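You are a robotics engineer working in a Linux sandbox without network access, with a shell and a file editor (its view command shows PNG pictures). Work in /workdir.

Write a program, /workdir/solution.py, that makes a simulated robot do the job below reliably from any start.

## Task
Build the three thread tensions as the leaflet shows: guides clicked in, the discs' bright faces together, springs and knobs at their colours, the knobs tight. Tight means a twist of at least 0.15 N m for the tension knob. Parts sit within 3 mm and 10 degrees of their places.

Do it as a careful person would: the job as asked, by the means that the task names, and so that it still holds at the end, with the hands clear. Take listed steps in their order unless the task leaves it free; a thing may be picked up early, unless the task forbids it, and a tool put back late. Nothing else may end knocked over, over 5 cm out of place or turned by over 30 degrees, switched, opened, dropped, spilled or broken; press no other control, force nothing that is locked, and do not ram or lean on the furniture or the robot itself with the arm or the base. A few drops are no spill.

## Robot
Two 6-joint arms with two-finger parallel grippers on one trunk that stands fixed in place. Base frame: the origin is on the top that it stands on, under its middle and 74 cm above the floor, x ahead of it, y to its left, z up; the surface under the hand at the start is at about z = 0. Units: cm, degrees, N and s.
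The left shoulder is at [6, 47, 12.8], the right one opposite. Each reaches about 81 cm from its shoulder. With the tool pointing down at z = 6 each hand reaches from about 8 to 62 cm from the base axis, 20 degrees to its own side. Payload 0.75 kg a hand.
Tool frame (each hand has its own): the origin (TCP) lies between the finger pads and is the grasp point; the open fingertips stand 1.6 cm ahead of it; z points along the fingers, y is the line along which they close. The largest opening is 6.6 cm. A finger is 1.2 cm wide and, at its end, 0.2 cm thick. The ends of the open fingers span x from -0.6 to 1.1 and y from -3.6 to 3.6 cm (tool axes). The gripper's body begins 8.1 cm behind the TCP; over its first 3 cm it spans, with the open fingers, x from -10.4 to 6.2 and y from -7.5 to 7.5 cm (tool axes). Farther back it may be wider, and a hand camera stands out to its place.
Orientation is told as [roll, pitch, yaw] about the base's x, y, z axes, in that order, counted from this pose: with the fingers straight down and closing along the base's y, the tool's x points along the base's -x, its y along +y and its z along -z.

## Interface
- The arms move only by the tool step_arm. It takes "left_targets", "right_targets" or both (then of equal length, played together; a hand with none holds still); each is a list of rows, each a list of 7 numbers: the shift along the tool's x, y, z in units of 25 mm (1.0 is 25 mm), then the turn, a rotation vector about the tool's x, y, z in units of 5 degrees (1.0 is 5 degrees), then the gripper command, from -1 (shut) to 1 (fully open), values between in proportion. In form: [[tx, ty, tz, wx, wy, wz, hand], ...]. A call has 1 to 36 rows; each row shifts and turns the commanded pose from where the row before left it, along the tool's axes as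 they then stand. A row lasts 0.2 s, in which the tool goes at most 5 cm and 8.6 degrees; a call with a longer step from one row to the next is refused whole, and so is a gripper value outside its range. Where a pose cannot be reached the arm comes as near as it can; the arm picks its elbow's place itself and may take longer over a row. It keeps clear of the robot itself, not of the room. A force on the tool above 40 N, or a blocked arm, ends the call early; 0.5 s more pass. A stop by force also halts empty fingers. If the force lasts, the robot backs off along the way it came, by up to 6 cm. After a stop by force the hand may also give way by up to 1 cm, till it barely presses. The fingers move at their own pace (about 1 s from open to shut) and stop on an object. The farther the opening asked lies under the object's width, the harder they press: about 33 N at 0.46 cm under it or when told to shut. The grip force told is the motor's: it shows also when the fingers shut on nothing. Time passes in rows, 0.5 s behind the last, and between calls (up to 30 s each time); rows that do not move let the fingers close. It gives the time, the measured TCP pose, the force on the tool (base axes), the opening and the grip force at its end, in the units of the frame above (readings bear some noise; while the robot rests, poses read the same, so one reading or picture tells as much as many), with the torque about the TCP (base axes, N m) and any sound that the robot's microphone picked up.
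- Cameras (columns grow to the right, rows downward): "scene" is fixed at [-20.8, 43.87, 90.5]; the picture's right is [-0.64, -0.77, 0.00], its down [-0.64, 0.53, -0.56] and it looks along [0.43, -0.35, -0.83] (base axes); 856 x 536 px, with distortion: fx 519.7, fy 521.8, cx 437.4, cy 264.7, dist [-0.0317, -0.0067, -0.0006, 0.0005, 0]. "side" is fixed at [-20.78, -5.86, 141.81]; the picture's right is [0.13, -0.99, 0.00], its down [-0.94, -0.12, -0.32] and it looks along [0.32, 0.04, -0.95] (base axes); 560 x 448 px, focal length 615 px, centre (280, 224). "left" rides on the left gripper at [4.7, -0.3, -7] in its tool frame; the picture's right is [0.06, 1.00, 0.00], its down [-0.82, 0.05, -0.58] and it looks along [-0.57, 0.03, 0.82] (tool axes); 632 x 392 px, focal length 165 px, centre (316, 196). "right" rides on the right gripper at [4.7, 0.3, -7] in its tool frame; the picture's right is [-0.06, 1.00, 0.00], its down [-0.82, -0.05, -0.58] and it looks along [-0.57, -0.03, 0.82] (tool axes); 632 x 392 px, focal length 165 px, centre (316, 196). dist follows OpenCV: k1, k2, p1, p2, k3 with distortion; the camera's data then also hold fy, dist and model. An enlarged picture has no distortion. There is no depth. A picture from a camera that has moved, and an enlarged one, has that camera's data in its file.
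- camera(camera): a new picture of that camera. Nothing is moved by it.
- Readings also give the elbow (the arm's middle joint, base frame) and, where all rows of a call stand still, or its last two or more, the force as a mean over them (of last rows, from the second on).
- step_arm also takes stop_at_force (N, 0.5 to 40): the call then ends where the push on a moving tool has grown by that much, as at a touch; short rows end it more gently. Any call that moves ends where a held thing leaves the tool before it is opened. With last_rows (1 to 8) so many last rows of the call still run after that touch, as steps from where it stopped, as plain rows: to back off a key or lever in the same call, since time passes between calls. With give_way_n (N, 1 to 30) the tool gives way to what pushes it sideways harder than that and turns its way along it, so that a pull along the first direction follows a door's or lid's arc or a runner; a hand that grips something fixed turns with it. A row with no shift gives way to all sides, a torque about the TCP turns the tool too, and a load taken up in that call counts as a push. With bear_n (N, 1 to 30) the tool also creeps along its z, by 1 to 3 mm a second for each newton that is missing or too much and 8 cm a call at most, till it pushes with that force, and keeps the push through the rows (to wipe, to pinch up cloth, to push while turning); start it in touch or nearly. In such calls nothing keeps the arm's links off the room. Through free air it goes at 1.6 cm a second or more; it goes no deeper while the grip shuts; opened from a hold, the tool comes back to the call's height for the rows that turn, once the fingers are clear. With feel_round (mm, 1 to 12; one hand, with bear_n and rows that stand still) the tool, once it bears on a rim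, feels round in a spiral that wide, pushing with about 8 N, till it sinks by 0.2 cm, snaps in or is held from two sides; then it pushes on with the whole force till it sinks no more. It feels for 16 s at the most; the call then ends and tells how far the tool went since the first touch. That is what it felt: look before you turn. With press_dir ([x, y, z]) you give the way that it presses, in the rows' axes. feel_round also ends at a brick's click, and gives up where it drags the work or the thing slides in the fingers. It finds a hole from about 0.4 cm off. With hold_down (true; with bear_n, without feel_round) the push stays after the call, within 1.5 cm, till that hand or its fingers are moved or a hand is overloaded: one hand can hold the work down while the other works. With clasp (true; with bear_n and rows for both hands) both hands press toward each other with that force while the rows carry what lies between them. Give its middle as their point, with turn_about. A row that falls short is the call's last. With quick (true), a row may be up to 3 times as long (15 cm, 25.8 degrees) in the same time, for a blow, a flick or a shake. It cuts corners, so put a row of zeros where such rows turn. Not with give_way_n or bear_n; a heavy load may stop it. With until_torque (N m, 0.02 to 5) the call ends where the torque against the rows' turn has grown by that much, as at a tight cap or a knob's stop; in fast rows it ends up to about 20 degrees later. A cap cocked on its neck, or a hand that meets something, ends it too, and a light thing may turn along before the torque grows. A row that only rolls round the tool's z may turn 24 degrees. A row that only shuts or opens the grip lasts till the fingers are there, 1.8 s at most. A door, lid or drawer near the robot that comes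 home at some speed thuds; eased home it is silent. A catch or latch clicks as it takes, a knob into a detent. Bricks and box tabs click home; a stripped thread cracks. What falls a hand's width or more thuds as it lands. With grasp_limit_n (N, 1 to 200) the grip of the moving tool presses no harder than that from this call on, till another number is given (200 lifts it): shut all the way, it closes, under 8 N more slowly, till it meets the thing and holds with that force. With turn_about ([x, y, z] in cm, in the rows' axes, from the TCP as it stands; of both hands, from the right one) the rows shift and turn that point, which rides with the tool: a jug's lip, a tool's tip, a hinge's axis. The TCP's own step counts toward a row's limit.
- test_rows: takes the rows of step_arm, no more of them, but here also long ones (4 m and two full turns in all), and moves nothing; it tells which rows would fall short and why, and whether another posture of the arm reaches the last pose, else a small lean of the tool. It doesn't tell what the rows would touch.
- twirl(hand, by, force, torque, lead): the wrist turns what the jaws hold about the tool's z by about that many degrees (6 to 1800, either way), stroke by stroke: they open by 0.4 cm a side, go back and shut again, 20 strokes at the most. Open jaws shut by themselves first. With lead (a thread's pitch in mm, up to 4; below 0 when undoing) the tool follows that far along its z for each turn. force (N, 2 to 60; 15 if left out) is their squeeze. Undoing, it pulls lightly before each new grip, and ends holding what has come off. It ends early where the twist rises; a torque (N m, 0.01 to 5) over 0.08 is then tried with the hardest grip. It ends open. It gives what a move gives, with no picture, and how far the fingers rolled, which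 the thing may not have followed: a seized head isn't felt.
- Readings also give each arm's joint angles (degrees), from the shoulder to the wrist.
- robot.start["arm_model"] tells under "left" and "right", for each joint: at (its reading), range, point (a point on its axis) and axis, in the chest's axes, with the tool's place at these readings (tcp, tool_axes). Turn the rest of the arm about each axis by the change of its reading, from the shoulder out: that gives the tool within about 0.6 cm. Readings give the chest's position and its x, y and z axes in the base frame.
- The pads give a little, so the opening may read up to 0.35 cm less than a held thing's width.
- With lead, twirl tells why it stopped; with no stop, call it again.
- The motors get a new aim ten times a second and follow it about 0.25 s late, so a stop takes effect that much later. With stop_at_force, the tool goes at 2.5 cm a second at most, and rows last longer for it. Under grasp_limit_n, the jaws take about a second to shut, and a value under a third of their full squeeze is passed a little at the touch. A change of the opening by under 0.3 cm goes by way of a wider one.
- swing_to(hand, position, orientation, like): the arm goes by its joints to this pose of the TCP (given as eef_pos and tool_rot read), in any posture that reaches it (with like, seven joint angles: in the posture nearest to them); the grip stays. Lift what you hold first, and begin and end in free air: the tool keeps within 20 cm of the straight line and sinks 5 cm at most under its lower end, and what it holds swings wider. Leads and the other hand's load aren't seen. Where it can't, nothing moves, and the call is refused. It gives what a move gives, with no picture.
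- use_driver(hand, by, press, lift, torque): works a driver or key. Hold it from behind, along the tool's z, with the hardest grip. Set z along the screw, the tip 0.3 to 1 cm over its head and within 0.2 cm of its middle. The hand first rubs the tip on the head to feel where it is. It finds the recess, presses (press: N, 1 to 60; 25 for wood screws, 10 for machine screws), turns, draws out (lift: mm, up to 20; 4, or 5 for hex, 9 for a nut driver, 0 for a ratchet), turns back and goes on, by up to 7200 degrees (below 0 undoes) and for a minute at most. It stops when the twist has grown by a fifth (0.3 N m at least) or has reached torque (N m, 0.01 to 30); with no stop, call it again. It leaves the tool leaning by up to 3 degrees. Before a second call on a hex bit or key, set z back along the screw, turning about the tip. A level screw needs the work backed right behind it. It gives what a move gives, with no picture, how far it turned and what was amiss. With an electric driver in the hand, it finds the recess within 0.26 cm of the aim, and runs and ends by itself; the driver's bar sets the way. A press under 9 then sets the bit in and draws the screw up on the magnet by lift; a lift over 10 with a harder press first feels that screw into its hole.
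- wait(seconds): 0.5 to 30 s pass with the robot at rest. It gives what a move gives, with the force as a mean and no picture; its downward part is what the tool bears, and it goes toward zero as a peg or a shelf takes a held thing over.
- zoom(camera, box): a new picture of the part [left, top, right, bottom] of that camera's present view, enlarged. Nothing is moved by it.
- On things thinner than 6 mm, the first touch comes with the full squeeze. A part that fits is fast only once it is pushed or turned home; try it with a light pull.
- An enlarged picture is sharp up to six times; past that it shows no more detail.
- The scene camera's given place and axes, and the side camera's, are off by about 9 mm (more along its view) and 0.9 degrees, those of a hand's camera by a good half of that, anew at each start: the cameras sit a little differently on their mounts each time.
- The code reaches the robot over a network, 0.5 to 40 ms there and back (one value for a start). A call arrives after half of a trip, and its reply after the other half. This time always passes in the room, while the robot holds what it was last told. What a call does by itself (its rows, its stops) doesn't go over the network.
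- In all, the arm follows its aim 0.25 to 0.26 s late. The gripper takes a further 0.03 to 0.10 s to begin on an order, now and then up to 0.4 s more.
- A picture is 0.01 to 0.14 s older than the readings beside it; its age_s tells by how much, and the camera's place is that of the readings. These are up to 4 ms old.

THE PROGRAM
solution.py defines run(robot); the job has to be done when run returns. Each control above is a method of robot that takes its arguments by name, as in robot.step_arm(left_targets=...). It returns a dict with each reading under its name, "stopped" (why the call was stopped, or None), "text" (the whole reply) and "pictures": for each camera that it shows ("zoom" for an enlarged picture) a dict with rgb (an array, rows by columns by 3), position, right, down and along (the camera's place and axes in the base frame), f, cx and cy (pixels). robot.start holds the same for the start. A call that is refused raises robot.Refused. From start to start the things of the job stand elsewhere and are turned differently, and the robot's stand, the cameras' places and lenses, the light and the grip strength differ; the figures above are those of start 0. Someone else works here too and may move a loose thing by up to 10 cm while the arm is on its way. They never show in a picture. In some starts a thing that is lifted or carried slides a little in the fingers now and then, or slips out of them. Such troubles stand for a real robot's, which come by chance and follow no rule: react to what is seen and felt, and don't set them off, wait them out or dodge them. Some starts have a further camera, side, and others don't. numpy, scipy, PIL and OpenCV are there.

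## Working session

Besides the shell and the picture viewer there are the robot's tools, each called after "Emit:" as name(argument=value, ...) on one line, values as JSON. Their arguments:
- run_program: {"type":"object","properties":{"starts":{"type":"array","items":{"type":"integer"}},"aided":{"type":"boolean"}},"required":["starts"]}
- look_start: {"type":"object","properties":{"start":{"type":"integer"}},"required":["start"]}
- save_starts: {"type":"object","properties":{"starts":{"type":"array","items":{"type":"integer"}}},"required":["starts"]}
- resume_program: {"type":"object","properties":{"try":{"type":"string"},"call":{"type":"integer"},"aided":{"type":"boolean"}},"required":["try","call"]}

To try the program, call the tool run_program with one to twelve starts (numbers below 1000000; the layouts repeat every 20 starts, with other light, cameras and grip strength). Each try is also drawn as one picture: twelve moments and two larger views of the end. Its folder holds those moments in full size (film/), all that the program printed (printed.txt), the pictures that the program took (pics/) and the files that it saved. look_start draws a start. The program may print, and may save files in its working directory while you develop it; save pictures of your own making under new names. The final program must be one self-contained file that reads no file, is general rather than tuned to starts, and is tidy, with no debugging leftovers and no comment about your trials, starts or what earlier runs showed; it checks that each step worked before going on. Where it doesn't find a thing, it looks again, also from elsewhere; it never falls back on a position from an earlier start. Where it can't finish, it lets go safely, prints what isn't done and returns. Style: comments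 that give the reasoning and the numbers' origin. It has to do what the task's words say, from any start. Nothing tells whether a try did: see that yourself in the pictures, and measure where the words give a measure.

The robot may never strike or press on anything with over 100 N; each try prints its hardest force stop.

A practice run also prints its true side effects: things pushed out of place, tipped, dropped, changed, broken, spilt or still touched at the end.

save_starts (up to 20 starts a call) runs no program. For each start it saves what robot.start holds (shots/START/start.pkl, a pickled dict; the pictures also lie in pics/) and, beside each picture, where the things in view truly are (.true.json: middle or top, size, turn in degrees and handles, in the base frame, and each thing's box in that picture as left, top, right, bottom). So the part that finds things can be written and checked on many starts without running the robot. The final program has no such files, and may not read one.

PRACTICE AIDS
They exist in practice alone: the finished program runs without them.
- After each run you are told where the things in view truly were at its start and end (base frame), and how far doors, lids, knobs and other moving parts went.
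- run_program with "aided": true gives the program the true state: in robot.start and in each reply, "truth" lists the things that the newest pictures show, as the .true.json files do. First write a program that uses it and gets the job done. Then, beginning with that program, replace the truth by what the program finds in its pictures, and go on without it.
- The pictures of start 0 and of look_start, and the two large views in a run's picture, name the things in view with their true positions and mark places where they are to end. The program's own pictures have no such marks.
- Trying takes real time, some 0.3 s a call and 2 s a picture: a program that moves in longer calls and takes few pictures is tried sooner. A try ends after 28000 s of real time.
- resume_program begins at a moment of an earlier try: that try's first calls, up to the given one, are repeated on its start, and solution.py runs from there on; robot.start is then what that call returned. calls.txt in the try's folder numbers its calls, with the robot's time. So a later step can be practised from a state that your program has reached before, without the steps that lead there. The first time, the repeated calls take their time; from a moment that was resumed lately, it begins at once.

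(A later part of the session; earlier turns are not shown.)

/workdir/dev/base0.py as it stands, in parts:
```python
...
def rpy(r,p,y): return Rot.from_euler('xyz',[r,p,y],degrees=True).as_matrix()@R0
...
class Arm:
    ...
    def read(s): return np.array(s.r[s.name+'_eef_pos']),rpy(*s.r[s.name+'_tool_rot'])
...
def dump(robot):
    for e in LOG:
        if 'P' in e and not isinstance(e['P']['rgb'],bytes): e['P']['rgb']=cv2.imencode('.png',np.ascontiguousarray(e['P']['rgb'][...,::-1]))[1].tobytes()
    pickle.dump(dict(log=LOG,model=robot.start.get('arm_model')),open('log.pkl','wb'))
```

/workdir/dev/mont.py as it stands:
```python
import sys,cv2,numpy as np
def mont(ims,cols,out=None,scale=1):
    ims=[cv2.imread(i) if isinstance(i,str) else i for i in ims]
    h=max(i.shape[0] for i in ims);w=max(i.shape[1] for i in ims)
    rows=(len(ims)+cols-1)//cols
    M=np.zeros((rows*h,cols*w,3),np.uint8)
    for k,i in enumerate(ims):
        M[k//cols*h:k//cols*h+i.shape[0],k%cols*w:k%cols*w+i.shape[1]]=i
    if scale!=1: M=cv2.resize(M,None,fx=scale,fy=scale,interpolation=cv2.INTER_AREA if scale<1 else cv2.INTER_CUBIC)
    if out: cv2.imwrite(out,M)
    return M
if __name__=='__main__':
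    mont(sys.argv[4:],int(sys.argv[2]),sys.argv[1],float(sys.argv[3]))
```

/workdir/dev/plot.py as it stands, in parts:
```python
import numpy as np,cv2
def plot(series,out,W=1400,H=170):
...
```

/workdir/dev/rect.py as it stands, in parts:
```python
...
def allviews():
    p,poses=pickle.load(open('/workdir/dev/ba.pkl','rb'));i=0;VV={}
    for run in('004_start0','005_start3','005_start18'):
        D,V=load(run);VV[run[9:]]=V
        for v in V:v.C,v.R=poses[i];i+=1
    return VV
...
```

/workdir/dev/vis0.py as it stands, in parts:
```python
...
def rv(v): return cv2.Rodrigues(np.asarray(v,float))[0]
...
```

View /workdir/view/m1.jpg

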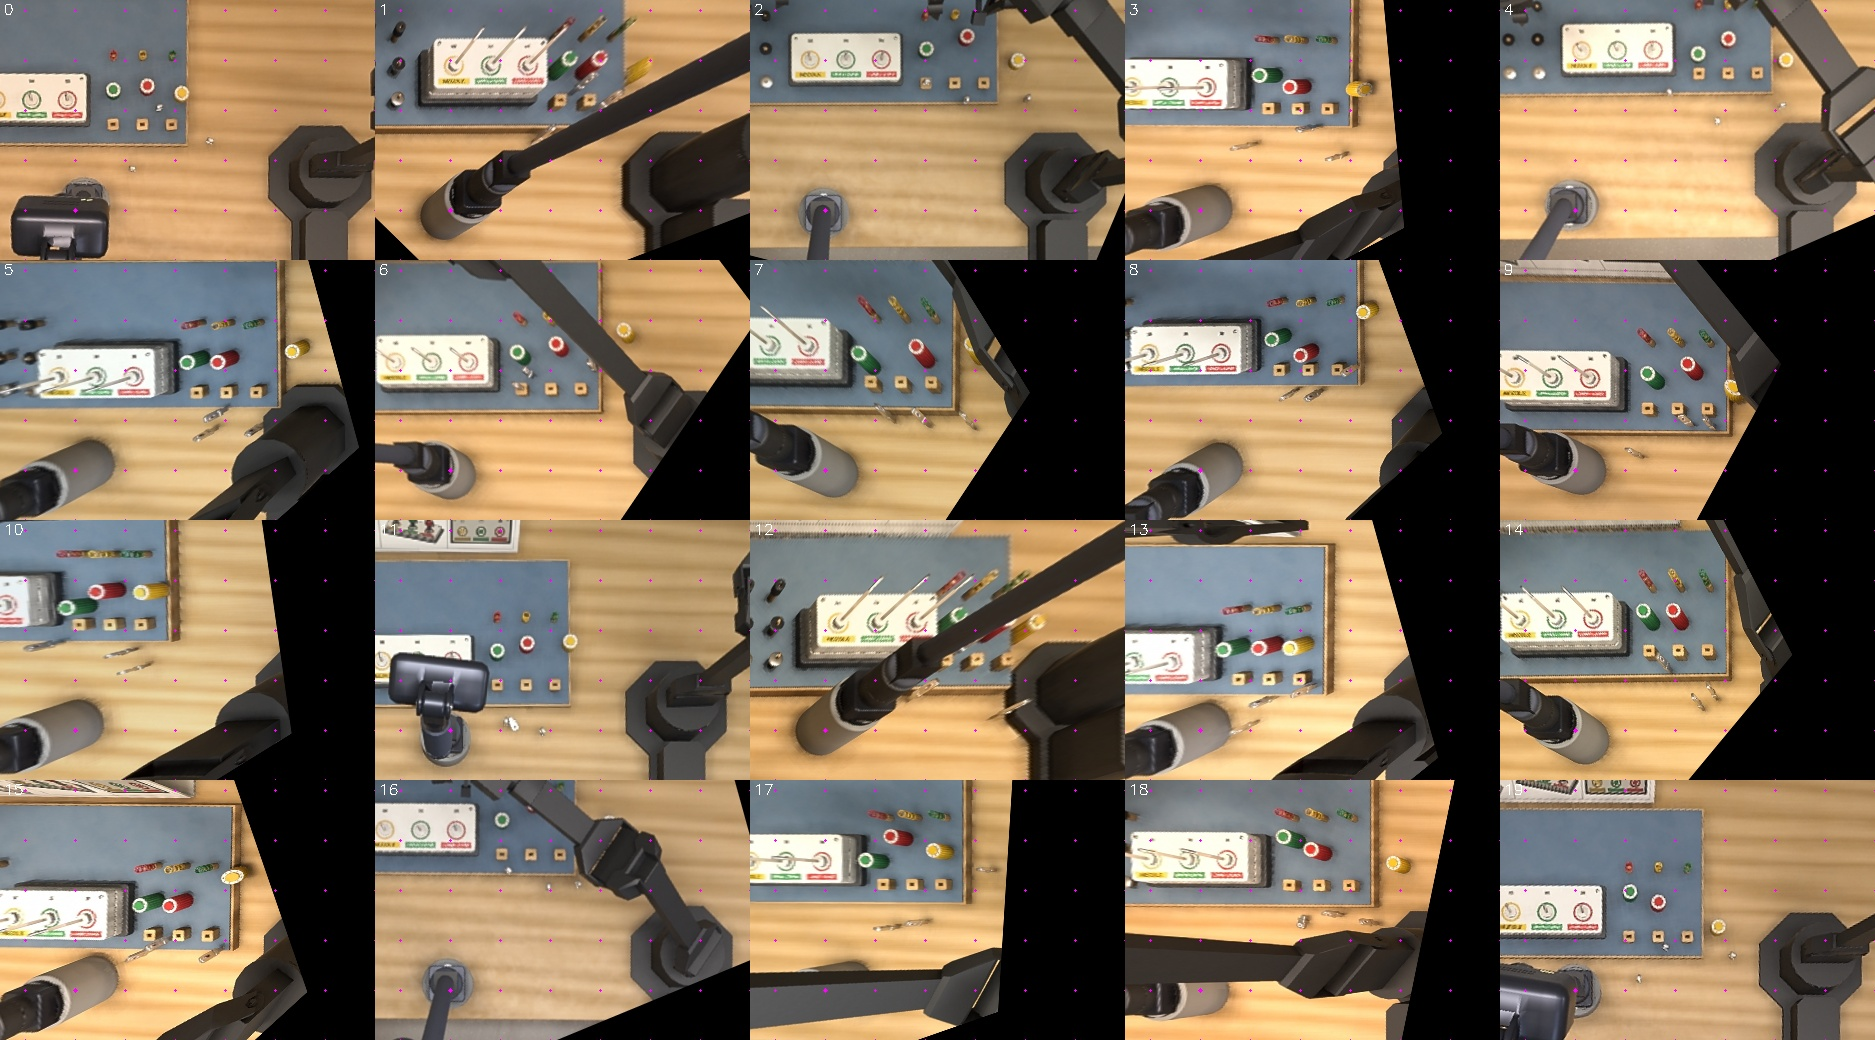

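View /workdir/view/m2.jpg

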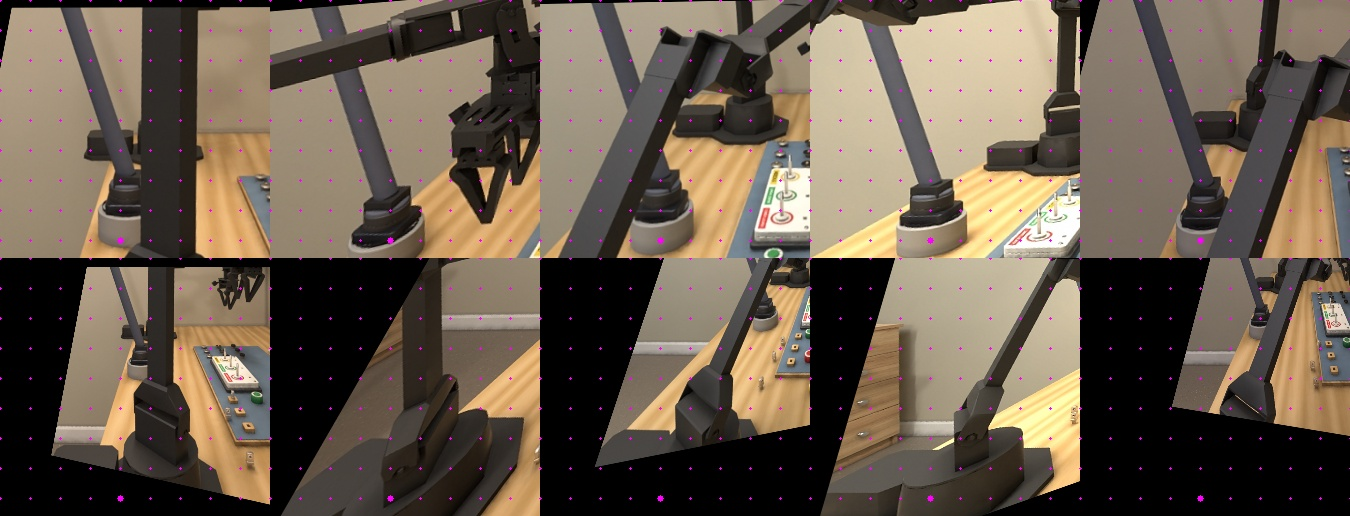

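```bash
mkdir -p /workdir/dev/src; cd /workdir/dev/src; cat > 00_head.py <<'E'
"""Builds the three thread tensions of the leaflet.

The order is the leaflet's: guides, discs bright face up, discs bright face down, spring
seats, springs, knobs.  The arms are read some degrees off and stick in their joints, so
nothing is done by the readings alone: each hand finds its own pose from the print on the
plate and the edges of the mat, measures every part before and after it grips it, and
looks at the result before it goes on.

Units are cm and radians.  Poses are 4x4 matrices in the board's frame: its origin lies on
the table under the middle post, x points to the leaflet, y to the yellow post and z up.
The sizes of the kit and of the fingers were measured in enlarged camera pictures.
"""
import itertools

import cv2
import numpy as np

DEG = np.pi / 180
EX, EY, EZ = np.eye(3)

# ---------------------------------------------------------------------------- the kit
MAT_Z, MAT_X, MAT_Y = 1.3, (-7.8, 21.39), 30.6      # the blue mat: top, span, half width
RIM = 0.4                                           # bare wood round the mat
PLATE_Z, PLATE_X, PLATE_Y = 3.97, (-4.2, 5.3), 10.8
FOOT = 0.6                                          # the dark foot round the plate
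POST_Y = {"yellow": 7.0, "green": 0.0, "red": -7.0}
POST_TOP, BOSS_TOP, SLOT_X = 8.2, 4.3, 3.8
RING_RADII, LABEL_X, LABEL_HALF = (1.503, 1.884), (-3.487, -2.31), 2.984
COLUMNS = (16.0, 21.8, 27.6)                        # |y| of the places where parts are kept
HOLDER_X, HOLDER_HALF, HOLDER_TOP = -4.2, 1.05, 2.34
RGB = {"red": (205, 55, 52), "green": (62, 150, 78), "yellow": (235, 190, 52),
       "white": (230, 226, 214), "mat": (95, 120, 140), "wood": (205, 155, 95)}

# ---------------------------------------------------------------------------- the hand
TIP_Z = 1.6                     # the fingers end this far ahead of the TCP
TIP_X = (-0.2, 0.8)             # their ends span this much of the tool's x
TIP_THICK = 0.15
FLARE = (0.15, 0.15, 0.5)       # per cm from its end a finger grows to -x, +x and outward
FULL_OPENING = 6.6


class Setback(Exception):
    """A step did not work out; the hand is safe and the step may be tried anew."""


E
cat > 10_geom.py <<'E'
# ============================================================================ geometry
def unit(v):
    return v / (np.linalg.norm(v, axis=-1, keepdims=True) + 1e-12)


def turn(rotvec):
    return cv2.Rodrigues(np.asarray(rotvec, float))[0]


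def rotvec_of(R):
    return Rotation.from_matrix(R).as_rotvec()


def angle_between(a, b):
    return np.arccos(np.clip(unit(a) @ unit(b), -1, 1))


def swing(a, b):
    """The shortest rotation that takes direction a to direction b."""
    axis = np.cross(a, b)
    if np.linalg.norm(axis) < 1e-9:
        axis = np.cross(a, EX if abs(unit(a)[0]) < 0.9 else EY)
    return turn(unit(axis) * angle_between(a, b))


def heading(angle):
    return np.stack([np.cos(angle), np.sin(angle), np.zeros_like(angle, float)], -1)


def pose(R=np.eye(3), p=(0, 0, 0)):
    T = np.eye(4)
    T[:3, :3], T[:3, 3] = R, p
    return T


def inverse(T):
    return pose(T[:3, :3].T, -T[:3, :3].T @ T[:3, 3])


def placed(T, points):
    return np.asarray(points, float) @ T[:3, :3].T + T[:3, 3]


def shifted(T, shift):
    return pose(T[:3, :3], T[:3, 3] + shift)


def nudged(T, step):
    """T shifted by step[:3] and turned by step[3:] about its own origin."""
    return pose(turn(step[3:]) @ T[:3, :3], T[:3, 3] + step[:3])


def gap(A, B):
    """The step with nudged(A, step) == B."""
    return np.r_[B[:3, 3] - A[:3, 3], rotvec_of(B[:3, :3] @ A[:3, :3].T)]


def lever(r):
    """Maps a step about one origin to the same motion about an origin r further on."""
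    L = np.eye(6)
    L[:3, 3:] = np.cross(np.eye(3), r).T
    return L


def both(R):
    """Turns the shift and the rotation of a step into other axes."""
    return np.kron(np.eye(2), R)


def circle(radius, z, count=48):
    return radius * heading(np.arange(count) * 2 * np.pi / count) + z * EZ


E
sed -i 's/^import numpy as np$/import numpy as np\nfrom scipy.spatial.transform import Rotation/' 00_head.py
cat > 20_view.py <<'E'
# ============================================================================ pictures
def camera_pose(picture):
    axes = np.array([picture["right"], picture["down"], picture["along"]]).T
    return pose(Rotation.from_matrix(axes).as_matrix(), picture["position"])


def chroma(rgb):
    """Red against green and yellow against blue; shade changes them little."""
    r, g, b = np.moveaxis(np.asarray(rgb, np.float32), -1, 0)
    return np.stack([r - g, (r + g) / 2 - b], -1) / (r + g + b + 15)[..., None]


def sample(image, pixels):
    """Interpolates an image at an (n, m, 2) array of pixels; zero outside."""
    pixels = np.clip(pixels, -9, 9999).astype(np.float32)
    return cv2.remap(image, pixels[..., 0], pixels[..., 1], cv2.INTER_LINEAR)


class View:
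    """A picture of a hand camera, with the poses of the camera and the tool."""

    def __init__(self, picture, camera, tool, opening):
        self.rgb = np.ascontiguousarray(picture["rgb"], np.float32)
        self.f = picture["f"]
        self.centre = np.array([picture["cx"], picture["cy"]]) - 0.5
        self.size = np.array(self.rgb.shape[1::-1])
        self.camera, self.tool, self.opening = camera, tool, opening

    @property
    def eye(self):
        return self.camera[:3, 3]

    def depth(self, points):
        return (points - self.eye) @ self.camera[:3, 2]

    def pixels(self, points):
        local = (points - self.eye) @ self.camera[:3, :3]
        return self.centre + self.f * local[..., :2] / np.maximum(local[..., 2:], 1e-3)

    def rays(self, pixels):
        flat = (np.asarray(pixels, float) - self.centre) / self.f
        return flat @ self.camera[:3, :2].T + self.camera[:3, 2]

    def on_level(self, pixels, z):
        rays = self.rays(pixels)
        return self.eye + rays * (z - self.eye[2]) / np.minimum(rays[..., 2:], -1e-3)

    def shows(self, points, margin=3):
        pixels = self.pixels(points)
        return ((pixels > margin) & (pixels < self.size - 1 - margin)).all(-1)

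    def normals(self, points, along, outward):
        """Unit normals, in the picture, of edges in space."""
        pixels = self.pixels(points)
        t = unit(self.pixels(points + 0.01 * along) - pixels)
        n = np.c_[-t[:, 1], t[:, 0]]
        side = ((self.pixels(points + 0.01 * outward) - pixels) * n).sum(1)
        return n * np.sign(side)[:, None]

    def slopes(self, points, normals):
        """Pixels that each point moves along its normal per cm that it moves in space."""
        flat = (self.pixels(points) - self.centre) / self.f
        local = np.c_[normals, -(normals * flat).sum(1)]
        return self.f / self.depth(points)[:, None] * local @ self.camera[:3, :3].T

    def profiles(self, points, normals, reach):
        steps = np.arange(-reach, reach + 1)[None, :, None]
        return sample(self.rgb, self.pixels(points)[:, None] + steps * normals[:, None])

    def behind_fingers(self, points, margin=0.04):
        """Whether the line of sight to each point passes through one of the finger wedges."""
        back = inverse(self.tool)
        eye, points = placed(back, self.eye), placed(back, points)
        hidden = np.zeros(points.shape[:-1], bool)
        for side in (1, -1):
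            faces = np.array([[0, 0, 1], [0, -side, 0], [-1, 0, FLARE[0]], [1, 0, FLARE[1]],
                              [0, side, FLARE[2]]])
            corner = np.array([[0, 0, TIP_Z], [0, side * self.opening / 2, 0],
                               [TIP_X[0], 0, TIP_Z], [TIP_X[1], 0, TIP_Z],
                               [0, side * (self.opening / 2 + TIP_THICK), TIP_Z]])
            room = (faces * (corner - eye)).sum(1) + margin
            rate = (points - eye) @ faces.T + 1e-9
            enter = np.where(rate < 0, room / rate, 0).max(-1)
            leave = np.minimum(np.where(rate > 0, room / rate, 1).min(-1), 1)
            hidden |= enter < leave
        return hidden


def crossing(profiles, merit, half):
    """Where each profile passes from one colour to the other, at its place of best merit.

    Returns which profiles have such a place, and its distance from their middle in pixels.
    """
    reach = merit.shape[1] // 2
    merit = merit * (1 - 0.5 * (np.arange(-reach, reach + 1) / (reach + 1)) ** 2)
    best, rows = merit.argmax(1), np.arange(len(merit))
    piece = profiles[rows[:, None], best[:, None] + np.arange(2 * half + 1)]
    span = piece[:, :1] - piece[:, -1:]
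    inner = ((piece - piece[:, -1:]) * span).sum(2) / ((span * span).sum(2) + 1e-6)
    return merit[rows, best] > 0, best - reach - half + inner.clip(-0.2, 1.2).sum(1) - 0.5


def steepness(profiles, half):
    end = profiles.shape[1] - half
    return np.linalg.norm(profiles[:, half + 1:end + 1] - profiles[:, half - 1:end - 1], axis=2)


def straight_edge(a, b, outward, count, margin):
    a, b = np.array(a, float), np.array(b, float)
    return [np.r_[a + (b - a) * t, unit(b - a), outward]
            for t in np.linspace(margin, 1 - margin, count)]


def board_edges():
    """Rows of point, direction, outward direction, inner chroma and outer chroma."""
    rows = []

    def add(edge, inner, outer):
        rows.extend(np.r_[e, chroma(RGB[inner]), chroma(RGB[outer])] for e in edge)

    def add_box(xs, ys, z, counts, margins, inner, outer):
        for x, y, side in zip(xs, ys, (-1, 1)):
            add(straight_edge((x, ys[0], z), (x, ys[1], z), side * EX, counts[0], margins[0])
                + straight_edge((xs[0], y, z), (xs[1], y, z), side * EY, counts[1], margins[1]),
                inner, outer)

    ends = np.array([-1, 1])
    for colour, y in POST_Y.items():
        for radius, side in zip(RING_RADII, ends):
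            add([np.r_[radius * e + (0, y, PLATE_Z), np.cross(EZ, e), side * e]
                 for e in circle(1, 0, 24)], colour, "white")
        add_box(LABEL_X, y + LABEL_HALF * ends, PLATE_Z, (14, 4), (0.03, 0.2), colour, "white")
    add_box(MAT_X, MAT_Y * ends, MAT_Z, (60, 30), (0.02, 0.03), "mat", "wood")
    for y in COLUMNS:
        add_box(HOLDER_X + HOLDER_HALF * ends, HOLDER_HALF * ends - y, HOLDER_TOP, (4, 4),
                (0.22, 0.22), "wood", "mat")
    return np.array(rows)


BOARD_EDGES = board_edges()


def board_marks(view, reach):
    """Points on the board's colour edges, their normals and where the picture has them."""
    edges = BOARD_EDGES[view.shows(BOARD_EDGES[:, :3])]
    if not len(edges):
        return edges[:, :3], edges[:, :2], edges[:, 0]
    points, inner, outer = edges[:, :3], edges[:, None, 9:11], edges[:, None, 11:13]
    # Where the camera sees a holder's side, wood meets blue at the foot of that side.
    facing = ((view.eye - points) * edges[:, 6:9]).sum(1) > 0
    points[(points[:, 2] == HOLDER_TOP) & facing, 2] = MAT_Z
    normals = view.normals(points, edges[:, 3:6], edges[:, 6:9])
    half = 2 if view.f < 200 else 3         # a printed ring is 4 pixels wide unenlarged
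    profiles = view.profiles(points, normals, reach + half)
    before, after = profiles[:, :-2 * half], profiles[:, 2 * half:]
    misfit = ((chroma(before) - inner) ** 2 + (chroma(after) - outer) ** 2).sum(2)
    fits = (misfit < 0.3 * ((inner - outer) ** 2).sum(2))
    fits &= np.minimum(before.max(2), after.max(2)) > 60        # darker ones are fingers
    found, offsets = crossing(profiles, fits * (steepness(profiles, half) - 8), half)
    return points[found], normals[found], offsets[found]


def finger_marks(view, reach):
    """As board_marks, for the outline of the two dark fingertips, in the tool's frame."""
    edges = []
    for side in (1, -1):
        far, near = (np.array([x, side * view.opening / 2, TIP_Z]) for x in TIP_X)
        back = near + side * TIP_THICK * EY
        edges += straight_edge(near, far, EZ - side * EY, 10, 0.15)
        edges += straight_edge(far, far + (-2 * FLARE[0], 0, -2), -side * EY, 10, 0.08)
        edges += straight_edge(back, back + (2 * FLARE[1], 2 * side * FLARE[2], -2), EX, 10, 0.08)
    edges = np.array(edges)
    points, half = edges[:, :3], 3
    normals = view.normals(points, edges[:, 3:6], edges[:, 6:9])
    profiles = view.profiles(points, normals, reach + half)
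    light = profiles.max(2)
    fits = light[:, 2 * half:] > 1.5 * light[:, :-2 * half] + 10
    found, offsets = crossing(profiles, fits * steepness(profiles, half), half)
    found &= view.shows(points, 8)
    return points[found], normals[found], offsets[found]


def locate_camera(view, marks, doubt, least):
    """Moves view.camera till the marks lie on their edges; doubt is its covariance so far.

    Returns the information matrix of the fit, or None (and leaves the camera where it was)
    unless at least `least` marks, and most of those found, agree to a pixel.
    """
    start, stiffness = view.camera, np.linalg.inv(doubt)
    # Three standard deviations in pixels, for things some 12 cm away.
    spread = np.sqrt(doubt.diagonal())
    reach = int(np.clip(3 * view.f * (spread[:3].max() / 12 + spread[3:].max()), 6, 60))
    while True:
        points, normals, offsets = marks(view, reach)
        if len(points) < least:
            break
        seen = view.pixels(points) + offsets[:, None] * normals
        for _ in range(5):
            miss = ((view.pixels(points) - seen) * normals).sum(1)
            slopes = view.slopes(points, normals)
            J = np.c_[-slopes, np.cross(slopes, points - view.eye)]
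            weight = 3 / (1 + (miss / max(0.5, reach / 6)) ** 2)    # an edge is good to 0.6 px
            information = J.T @ (J * weight[:, None])
            pull = J.T @ (weight * miss) + stiffness @ gap(start, view.camera)
            view.camera = nudged(view.camera, -np.linalg.solve(information + stiffness, pull))
        if reach == 3:
            if (abs(miss) < 1.2).sum() >= max(least, 0.7 * len(miss)):
                return information
            break
        reach = max(3, int(reach * 0.6))
    view.camera = start
    return None


def spot_board(view):
    """A rough pose of the board in the view's frame, from the plate's colours, or None."""
    cell, extent, half = 0.5, 60, 13
    ticks = np.arange(-extent, extent, cell)
    grid = np.stack(np.meshgrid(ticks, ticks, [PLATE_Z], indexing="ij"), -1)[:, :, 0]
    grid = grid + view.eye * (1, 1, 0)
    plan = sample(cv2.GaussianBlur(view.rgb, (0, 0), 0.7), view.pixels(grid))
    plan = np.dstack([chroma(plan), plan.mean(2) / 1000]).astype(np.float32)
    ticks = np.arange(-half, half + cell / 2, cell)
    patch = np.stack(np.meshgrid(ticks, ticks, [0], indexing="ij"), -1)[:, :, 0]
    best, found = 0.5, None                 # the plate correlates by about 0.8
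    for yaw in np.arange(0, 360, 6) * DEG:
        x, y, _ = np.moveaxis(patch @ turn(yaw * EZ), -1, 0)
        drawn = np.full(patch.shape, RGB["mat"], np.float32)
        drawn[x < MAT_X[0]] = RGB["wood"]
        drawn[(x > PLATE_X[0]) & (x < PLATE_X[1]) & (abs(y) < PLATE_Y)] = RGB["white"]
        for colour, post in POST_Y.items():
            r = np.hypot(x, y - post)
            drawn[(r > RING_RADII[0]) & (r < RING_RADII[1])] = RGB[colour]
            drawn[(x > LABEL_X[0]) & (x < LABEL_X[1]) & (abs(y - post) < LABEL_HALF)] = RGB[colour]
        drawn = cv2.GaussianBlur(drawn, (0, 0), 0.7)
        drawn = np.dstack([chroma(drawn), drawn.mean(2) / 1000]).astype(np.float32)
        match = cv2.matchTemplate(plan, drawn, cv2.TM_CCOEFF_NORMED)
        i, j = np.unravel_index(match.argmax(), match.shape)
        if match[i, j] > best:
            middle = grid[i + len(ticks) // 2, j + len(ticks) // 2]
            best, found = match[i, j], pose(turn(yaw * EZ), middle * (1, 1, 0))
    return found


E
cat > 40_arm.py <<'E'
# ============================================================================ the arms
JOINTS = [0, 1, 3, 4, 5, 6]                 # the third of the seven readings is no joint
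TOOL_DOWN = np.diag([-1.0, 1.0, -1.0])      # the orientation that reads as [0, 0, 0]


class Chain:
    """The arm's geometry as robot.start tells it, in the base frame."""

    def __init__(self, start, side):
        model = start["arm_model"][side]
        chest = pose(np.array(start["chest axes"]).T, start["chest position"])
        self.zero = np.radians(model["at"])[JOINTS]
        self.limits = np.radians(model["range"])[JOINTS]
        self.points = placed(chest, model["point"])[JOINTS]
        self.axes = unit(np.array(model["axis"])[JOINTS] @ chest[:3, :3].T)
        axes = Rotation.from_matrix(np.array(model["tool_axes"]).T).as_matrix()
        self.tool = chest @ pose(axes, model["tcp"])

    def forward(self, q):
        """The tool's pose and its Jacobian."""
        R, p, axes, points = np.eye(3), np.zeros(3), np.empty((6, 3)), np.empty((6, 3))
        for j in range(6):
            axes[j], points[j] = R @ self.axes[j], R @ self.points[j] + p
            R = R @ turn(self.axes[j] * (q[j] - self.zero[j]))
            p = points[j] - R @ self.points[j]
        T = pose(R, p) @ self.tool
        return T, np.vstack([np.cross(axes, T[:3, 3] - points).T, axes.T])


def solve_joints(forward, goal, q):
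    """The joint angles next to q that give this pose, or None."""
    for _ in range(30):
        T, J = forward(q)
        step = np.linalg.solve(J.T @ J + 1e-6 * np.eye(6), J.T @ gap(T, goal))
        q = q + step * min(1, 0.5 / (abs(step).max() + 1e-12))
        if abs(step).max() < 1e-4:
            return q if abs(gap(T, goal)).max() < 0.05 else None
    return None


class Calibration:
    """A Kalman filter for what lies between the joint readings and the true poses.

    Its state: an offset and a sag for each joint, the base's pose in the board's frame, the
    camera's pose on the tool, and a small rest that holds only near the last picture.
    """
    REST = np.r_[[0.05] * 3, [0.12 * DEG] * 3]      # what offsets and sag leave unexplained

    def __init__(self, chain, mount):
        self.chain, self.mount, self.base = chain, mount, np.eye(4)
        self.offset, self.sag, self.rest = np.zeros((3, 6))
        # The spreads are those that the robot's description gives.
        self.P = np.diag(np.r_[np.array([1, 1, 1, 2.5, 1.5, 3]) * DEG, [0.5 * DEG] * 6,
                               2, 2, 0.2, 0.15 * DEG, 0.15 * DEG, 5 * DEG,
                               [0.4] * 3, [0.5 * DEG] * 3, self.REST] ** 2)

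    def forward(self, q):
        """The true pose of the tool and its Jacobian."""
        T, J = self.chain.forward(q + self.offset + self.sag * self.load(q))
        return nudged(self.base @ T, self.rest), both(self.base[:3, :3]) @ J

    def load(self, q):
        """The lever of the hand's weight on each joint, in half metres."""
        return self.chain.forward(q)[1][2] / 50

    def travel(self, distance):
        keep = np.exp(-distance / 10)
        self.rest = self.rest * keep
        self.P[24:] *= keep
        self.P[:, 24:] *= keep
        self.P[24:, 24:] += (1 - keep ** 2) * np.diag(self.REST ** 2)

    def correct(self, view, H, marks, least):
        before, doubt = view.camera, H @ self.P @ H.T
        information = locate_camera(view, marks, doubt, least)
        if information is None:
            return False
        x = self.P @ H.T @ np.linalg.solve(doubt, gap(before, view.camera))
        gain = np.linalg.solve(np.eye(6) + information @ doubt, information)
        self.P = self.P - self.P @ H.T @ (gain + gain.T) / 2 @ H @ self.P
        self.offset, self.sag = self.offset + x[:6], self.sag + x[6:12]
        self.base, self.mount = nudged(self.base, x[12:18]), nudged(self.mount, x[18:24])
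        self.rest = self.rest + x[24:]
        return True

    def see_fingers(self, view):
        """Corrects the camera's mount from a view whose frame is the tool's."""
        return self.correct(view, np.eye(30)[18:24], finger_marks, 36)

    def see_board(self, view, q):
        """Corrects everything from a view taken at the joint readings q."""
        tool, J = self.forward(q)
        to_eye = lever(view.eye - tool[:3, 3])
        H = np.hstack([to_eye @ J, to_eye @ J * self.load(q), lever(view.eye - self.base[:3, 3]),
                       both(tool[:3, :3]), to_eye])
        if not self.correct(view, H, board_marks, 30):
            return False
        # The filter is linear; the rest takes up what that misses after a large correction.
        view.tool = view.camera @ inverse(self.mount)
        self.rest = self.rest + gap(self.forward(q)[0], view.tool)
        return True


class Friction:
    """Learns how far each joint stays from its command.

    A joint ends at command + bias + droop * load - play * (its direction of travel).
    """
    PLAY = np.array([0.32, 0.75, 0.47, 0.3, 0.15, 0.55]) * DEG      # from slow ramps up and down
    JITTER = np.array([0.08, 0.14, 0.17, 0.15, 0.22, 0.2]) * DEG    # scatter of a single move

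    def __init__(self):
        self.x = np.c_[np.zeros((6, 2)), self.PLAY]
        self.P = np.array([np.diag([1.5 * DEG, 2 * DEG, 0.2 * play]) ** 2 for play in self.PLAY])

    def lag(self, load, way):
        return (self.x * np.c_[np.ones(6), load, -way]).sum(1)

    def unsettle(self, spread):
        self.P[:, 0, 0] += spread ** 2

    def learn(self, load, way, miss, travel):
        self.unsettle(0.03 * DEG + 0.01 * travel)
        h = np.c_[np.ones(6), load, -way]
        Ph = np.einsum("jab,jb->ja", self.P, h)
        gain = Ph / ((Ph * h).sum(1) + self.JITTER ** 2)[:, None]
        self.x += gain * np.clip(miss, -1.5 * DEG, 1.5 * DEG)[:, None]
        self.P -= gain[:, :, None] * Ph[:, None, :]


class Arm:
    """One arm with its hand and camera, moved by true poses in the board's frame."""

    def __init__(self, robot, side):
        self.robot, self.side = robot, side
        self.chain, self.friction = Chain(robot.start, side), Friction()
        self.picture = robot.start["pictures"][side]
        self.q = self.chain.zero
        self.calibration = Calibration(self.chain, None)
        self.take(robot.start)
        self.command, self.grip = self.read, FULL_OPENING
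        self.told_mount = inverse(self.read) @ camera_pose(self.picture)
        self.calibration.mount = self.told_mount

    def take(self, reply):
        """Takes over the readings of a reply."""
        self.reply, self.opening = reply, reply[self.side + "_opening"]
        R = Rotation.from_euler("xyz", reply[self.side + "_tool_rot"], degrees=True).as_matrix()
        self.note(pose(R @ TOOL_DOWN, reply[self.side + "_eef_pos"]),
                  np.radians(reply[self.side + "_joint angles"])[JOINTS])

    def note(self, read, near):
        # The pose is told more finely than the joint angles, so these are reckoned from it.
        q = solve_joints(self.chain.forward, read, near)
        q = near if q is None else q
        self.calibration.travel(0.3 + 25 * abs(q - self.q).max())
        self.read, self.q = read, q

    @property
    def tool(self):
        return self.calibration.forward(self.q)[0]

    @property
    def shoulder(self):
        return placed(self.calibration.base, self.chain.points[1])

    # ------------------------------------------------------------------ looking
    def snap(self, at=None, zoom=1):
        """A picture, enlarged round the point `at` if asked, with the poses as believed."""
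        if zoom == 1:
            picture = self.robot.camera(camera=self.side)["pictures"][self.side]
        else:
            whole = View(self.picture, self.tool @ self.calibration.mount, self.tool, self.opening)
            size = np.round(whole.size / zoom)
            corner = np.round(np.clip(whole.pixels(at) - size / 2, 0, whole.size - size))
            box = [int(v) for v in np.r_[corner, corner + size]]
            picture = self.robot.zoom(camera=self.side, box=box)["pictures"]["zoom"]
        self.note(camera_pose(picture) @ inverse(self.told_mount), self.q)
        tool = self.tool
        return View(picture, tool @ self.calibration.mount, tool, self.opening)

    def look(self, at=None, zoom=1):
        """As snap; whatever the picture shows of the board corrects the poses."""
        view = self.snap(at, zoom)
        view.located = self.calibration.see_board(view, self.q)
        return view

    def look_at_fingers(self):
        view = self.snap(placed(self.tool, (0.3, 0, 1)), 3.5)
        view.camera, view.tool = self.calibration.mount, np.eye(4)
        return self.calibration.see_fingers(view)

    # ------------------------------------------------------------------ moving
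    def joints_for(self, goal):
        """Joint readings for a true pose, elbow up and clear of the limits, or None."""
        base = inverse(self.calibration.base) @ goal
        wrist = placed(base, placed(inverse(self.chain.tool), self.chain.points[4]))
        old, new = (np.arctan2(*(w - self.chain.points[1])[1::-1])
                    for w in (self.chain.points[4], wrist))
        waist = self.chain.zero[0] + (new - old) * self.chain.axes[0, 2]
        q = solve_joints(self.calibration.forward, goal, np.r_[waist, 0.2, 1.4, 0, 1.5, 0])
        if q is None:
            return None
        q[5] = (q[5] + np.pi) % (2 * np.pi) - np.pi
        room = np.minimum(q - self.chain.limits[:, 0], self.chain.limits[:, 1] - q)
        return q if room.min() > 5 * DEG and q[2] > 25 * DEG else None

    def send(self, commands, **options):
        """Plays commanded poses (base frame) as rows; tells whether all of them ran."""
        rows = []
        for command in commands:
            step = gap(self.command, command)
            parts = int(max(np.linalg.norm(step[:3]) / 4.9, np.linalg.norm(step[3:]) / 0.148)) + 1
            for _ in range(parts):      # a row may go 5 cm and 8.6 degrees
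                row = both(self.command[:3, :3].T) @ step / parts / np.repeat([2.5, 5 * DEG], 3)
                rows.append([round(float(v), 7) for v in row] + [2 * self.grip / FULL_OPENING - 1])
                self.command = nudged(self.command, step / parts)
        for first in range(0, len(rows), 36):
            targets = {self.side + "_targets": rows[first:first + 36]}
            self.take(self.robot.step_arm(**targets, **options))
            if self.reply["stopped"]:
                return False
        return True

    def follow(self, path, learn=True):
        """Leads the joints through a list of readings, commanding beyond their friction."""
        start, last, commands = self.q, self.q, []
        for q in path:
            load, way = self.calibration.load(q), np.clip((q - last) / (0.1 * DEG), -1, 1)
            commands.append(self.chain.forward(q - self.friction.lag(load, way))[0])
            last = q
        # A joint left at the edge of its play creeps on, so the last row takes the pull off.
        commands += [commands[-1], self.chain.forward(last - self.friction.lag(load, 0.3 * way))[0]]
        done = self.send(commands)
        if done and learn:
            self.friction.learn(load, way, self.q - last, abs(last - start)[:5].max())
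        return done

    def path_to(self, goals, pace):
        """Joint readings along straight lines through the goals, slowing toward the end."""
        path, q, here = [], self.q, self.tool
        for goal in goals:
            step = gap(here, goal)
            rows = int(max(np.linalg.norm(step[:3]) / pace, np.linalg.norm(step[3:]) / 0.13)) + 1
            shares = np.arange(1, rows + 1) / rows
            if goal is goals[-1] and np.linalg.norm(step[:3]) > 0.6 * rows:
                shares = np.r_[shares[:-1], 1 - 0.25 / rows, 1]
            for share in shares:
                q = solve_joints(self.calibration.forward, nudged(here, share * step), q)
                if q is None:
                    raise Setback("the way leads out of the arm's reach")
                path.append(q)
            here = goal
        return path

    def go(self, *goals, pace=3.0, learn=True):
        return self.follow(self.path_to(goals, pace), learn)

    def set_grip(self, opening, **options):
        self.grip = float(np.clip(opening, 0, FULL_OPENING))
        self.send([self.command], **options)


E
cd ..; cat > hook.py <<'E'


# ---- development logging (not part of the final program)
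import pickle as _pk, time as _tm, traceback as _tb
np.set_printoptions(precision=2,suppress=True,linewidth=200)
_LOG=[]
def _wrap(cls,name,after):
    old=getattr(cls,name)
    def new(self,*a,**k):
        pre=self.q.copy();r=old(self,*a,**k);after(self,r,pre,a,k);return r
    setattr(cls,name,new)
class _R:
    def __init__(s,r):s._r=r;s.start=r.start;s.Refused=r.Refused;s.n=0;s.t=0
    def __getattr__(s,name):
        f=getattr(s._r,name)
        def g(**k):
            s.n+=1;r=f(**k);s.t=r.get('t',s.t)
            e=dict(kind='call',n=s.n,name=name,k=k,r={a:b for a,b in r.items() if a!='pictures'})
            for P in r.get('pictures',{}).values():
                e['P']={**P,'rgb':cv2.imencode('.jpg',np.ascontiguousarray(P['rgb'][...,::-1]),[1,97,cv2.IMWRITE_JPEG_SAMPLING_FACTOR,cv2.IMWRITE_JPEG_SAMPLING_FACTOR_444])[1].tobytes()}
            _LOG.append(e);s.last=e;return r
        return g
def _seen(self,v,pre,a,k):
    self.robot.last.update(camera=v.camera,tool=v.tool,opening=v.opening,side=self.side,q=self.q,located=getattr(v,'located',None),base=self.calibration.base);v.entry=self.robot.last
_wrap(Arm,'snap',_seen);_wrap(Arm,'look',_seen)
_wrap(Arm,'follow',lambda s,r,pre,a,k:s.robot.last.update(side=s.side,q0=pre,goal=a[0][-1],q=s.q,tool=s.tool,want=s.calibration.forward(a[0][-1])[0],learn=(a[1] if len(a)>1 else k.get('learn',True)),fx=s.friction.x.copy()))
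_run=run
_print=print
def run(robot):
    global ROBOT,print
    ROBOT=_R(robot);t0=_tm.time()
    print=lambda *a:_print('[%d %.0fs]'%(ROBOT.n,ROBOT.t),*a)
    try:_run(ROBOT)
    except Exception:print(_tb.format_exc())
    finally:
        for i in range(0,len(_LOG),500):_pk.dump(_LOG[i:i+500],open('log%02d.pkl'%(i//500),'wb'))
        _pk.dump(robot.start,open('start.pkl','wb'));print('real time %.0f cpu %.0f'%(_tm.time()-t0,_tm.process_time()))
E
cat > fing.py <<'E'
import sys,glob
from rect import allviews,rv,rpy
exec(''.join(open(f).read() for f in sorted(glob.glob('/workdir/dev/src/[0-2]*.py'))))
from scipy.optimize import least_squares
V=allviews()['0'];Z=[]
v=V[3];r=v.e['r'];tR=rpy(*r['right_tool_rot'])
M=pose(rv(np.radians([.19,.54,-.14]))@tR.T@v.R0,[4.72+.34,.27+.21,-7.15])
for i in(3,5,7,9):
    v=V[i];Z.append(View({**v.e['P'],'rgb':v.rgb},M,np.eye(4),v.e['r']['right_opening']))
def setp(x):
    global TIP_X,FLARE,TIP_THICK
    TIP_X=(x[0],x[1]);FLARE=(x[2],x[3],x[4]);TIP_THICK=.15
    for v in Z:v.camera=nudged(M,np.r_[0,x[5],x[6],0,0,x[7]*DEG])
x=np.array([-.2,.8,.15,.15,.5,0,0,0])
def pts(v):
    global crossing
    old=crossing;crossing=lambda p,m,h:(np.ones(len(p),bool),np.where(old(p,m,h)[0],old(p,m,h)[1],np.nan))
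    sh=v.shows;v.shows=lambda p,m:True
    r=finger_marks(v,reach);crossing=old;v.shows=sh;r[2][~sh(r[0],8)]=np.nan;return r
for reach in(20,10,5,3):
    setp(x);O=[]
    for v in Z:
        p,n,o=pts(v);O.append((v.pixels(p)+o[:,None]*n,n))
    def res(x):
        setp(x);return np.nan_to_num(np.concatenate([((v.pixels(pts(v)[0])-u)*n).sum(1) for v,(u,n) in zip(Z,O)]))
    s=least_squares(res,x,loss='cauchy',f_scale=reach/8);x=s.x;print(np.round(x,3).tolist(),np.median(abs(s.fun)))
print(np.round(s.fun.reshape(4,6,10).mean(2),2))
E
python3 fing.py
```

```text
[-0.199, 0.816, 0.115, 0.184, 0.475, 0.077, -0.064, 0.62] 0.37490619716521323
[-0.204, 0.817, 0.119, 0.176, 0.485, 0.075, -0.061, 0.579] 0.35707833816462947
[-0.199, 0.817, 0.131, 0.176, 0.49, 0.074, -0.057, 0.56] 0.3449213723346907
[-0.195, 0.819, 0.149, 0.173, 0.493, 0.075, -0.056, 0.568] 0.3334359691410115
[[-0.38 -0.37  0.22  0.01 -0.77  0.  ]
 [ 0.24  1.86 -0.06 -0.86  0.23  0.  ]
 [ 0.25  2.77 -0.32  0.43  2.23 -0.04]
 [-0.64  1.77  0.01 -0.76  2.92  0.24]]
```

```bash
cd /workdir; ls; ls dev dev/src runs; cat dev/src/00_head.py dev/src/10_geom.py
```

```text
dev
pics
runs
shots
solution.py
start0
view
dev:
ba.pkl
ba.py
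base0.py
cal0.py
fing.py
hook.py
kin.py
meas0.py
mont.py
p1.py
p2.py
p3.py
plot.py
rect.py
src
vis0.py

dev/src:
00_head.py
10_geom.py
20_view.py
40_arm.py

runs:
002_start1
003_start0
004_start0
005_start18
005_start3
006_start0
"""Builds the three thread tensions of the leaflet.

The order is the leaflet's: guides, discs bright face up, discs bright face down, spring
seats, springs, knobs.  The arms are read some degrees off and stick in their joints, so
nothing is done by the readings alone: each hand finds its own pose from the print on the
plate and the edges of the mat, measures every part before and after it grips it, and
looks at the result before it goes on.

Units are cm and radians.  Poses are 4x4 matrices in the board's frame: its origin lies on
the table under the middle post, x points to the leaflet, y to the yellow post and z up.
The sizes of the kit and of the fingers were measured in enlarged camera pictures.
"""
import itertools

import cv2
import numpy as np
from scipy.spatial.transform import Rotation

DEG = np.pi / 180
EX, EY, EZ = np.eye(3)

# ---------------------------------------------------------------------------- the kit
MAT_Z, MAT_X, MAT_Y = 1.3, (-7.8, 21.39), 30.6      # the blue mat: top, span, half width
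RIM = 0.4                                           # bare wood round the mat
PLATE_Z, PLATE_X, PLATE_Y = 3.97, (-4.2, 5.3), 10.8
FOOT = 0.6                                          # the dark foot round the plate
POST_Y = {"yellow": 7.0, "green": 0.0, "red": -7.0}
POST_TOP, BOSS_TOP, SLOT_X = 8.2, 4.3, 3.8
RING_RADII, LABEL_X, LABEL_HALF = (1.503, 1.884), (-3.487, -2.31), 2.984
COLUMNS = (16.0, 21.8, 27.6)                        # |y| of the places where parts are kept
HOLDER_X, HOLDER_HALF, HOLDER_TOP = -4.2, 1.05, 2.34
RGB = {"red": (205, 55, 52), "green": (62, 150, 78), "yellow": (235, 190, 52),
       "white": (230, 226, 214), "mat": (95, 120, 140), "wood": (205, 155, 95)}

# ---------------------------------------------------------------------------- the hand
TIP_Z = 1.6                     # the fingers end this far ahead of the TCP
TIP_X = (-0.2, 0.8)             # their ends span this much of the tool's x
TIP_THICK = 0.15
FLARE = (0.15, 0.15, 0.5)       # per cm from its end a finger grows to -x, +x and outward
FULL_OPENING = 6.6


class Setback(Exception):
    """A step did not work out; the hand is safe and the step may be tried anew."""


# ============================================================================ geometry
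def unit(v):
    return v / (np.linalg.norm(v, axis=-1, keepdims=True) + 1e-12)


def turn(rotvec):
    return cv2.Rodrigues(np.asarray(rotvec, float))[0]


def rotvec_of(R):
    return Rotation.from_matrix(R).as_rotvec()


def angle_between(a, b):
    return np.arccos(np.clip(unit(a) @ unit(b), -1, 1))


def swing(a, b):
    """The shortest rotation that takes direction a to direction b."""
    axis = np.cross(a, b)
    if np.linalg.norm(axis) < 1e-9:
        axis = np.cross(a, EX if abs(unit(a)[0]) < 0.9 else EY)
    return turn(unit(axis) * angle_between(a, b))


def heading(angle):
    return np.stack([np.cos(angle), np.sin(angle), np.zeros_like(angle, float)], -1)


def pose(R=np.eye(3), p=(0, 0, 0)):
    T = np.eye(4)
    T[:3, :3], T[:3, 3] = R, p
    return T


def inverse(T):
    return pose(T[:3, :3].T, -T[:3, :3].T @ T[:3, 3])


def placed(T, points):
    return np.asarray(points, float) @ T[:3, :3].T + T[:3, 3]


def shifted(T, shift):
    return pose(T[:3, :3], T[:3, 3] + shift)


def nudged(T, step):
    """T shifted by step[:3] and turned by step[3:] about its own origin."""
    return pose(turn(step[3:]) @ T[:3, :3], T[:3, 3] + step[:3])


def gap(A, B):
    """The step with nudged(A, step) == B."""
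    return np.r_[B[:3, 3] - A[:3, 3], rotvec_of(B[:3, :3] @ A[:3, :3].T)]


def lever(r):
    """Maps a step about one origin to the same motion about an origin r further on."""
    L = np.eye(6)
    L[:3, 3:] = np.cross(np.eye(3), r).T
    return L


def both(R):
    """Turns the shift and the rotation of a step into other axes."""
    return np.kron(np.eye(2), R)


def circle(radius, z, count=48):
    return radius * heading(np.arange(count) * 2 * np.pi / count) + z * EZ
```

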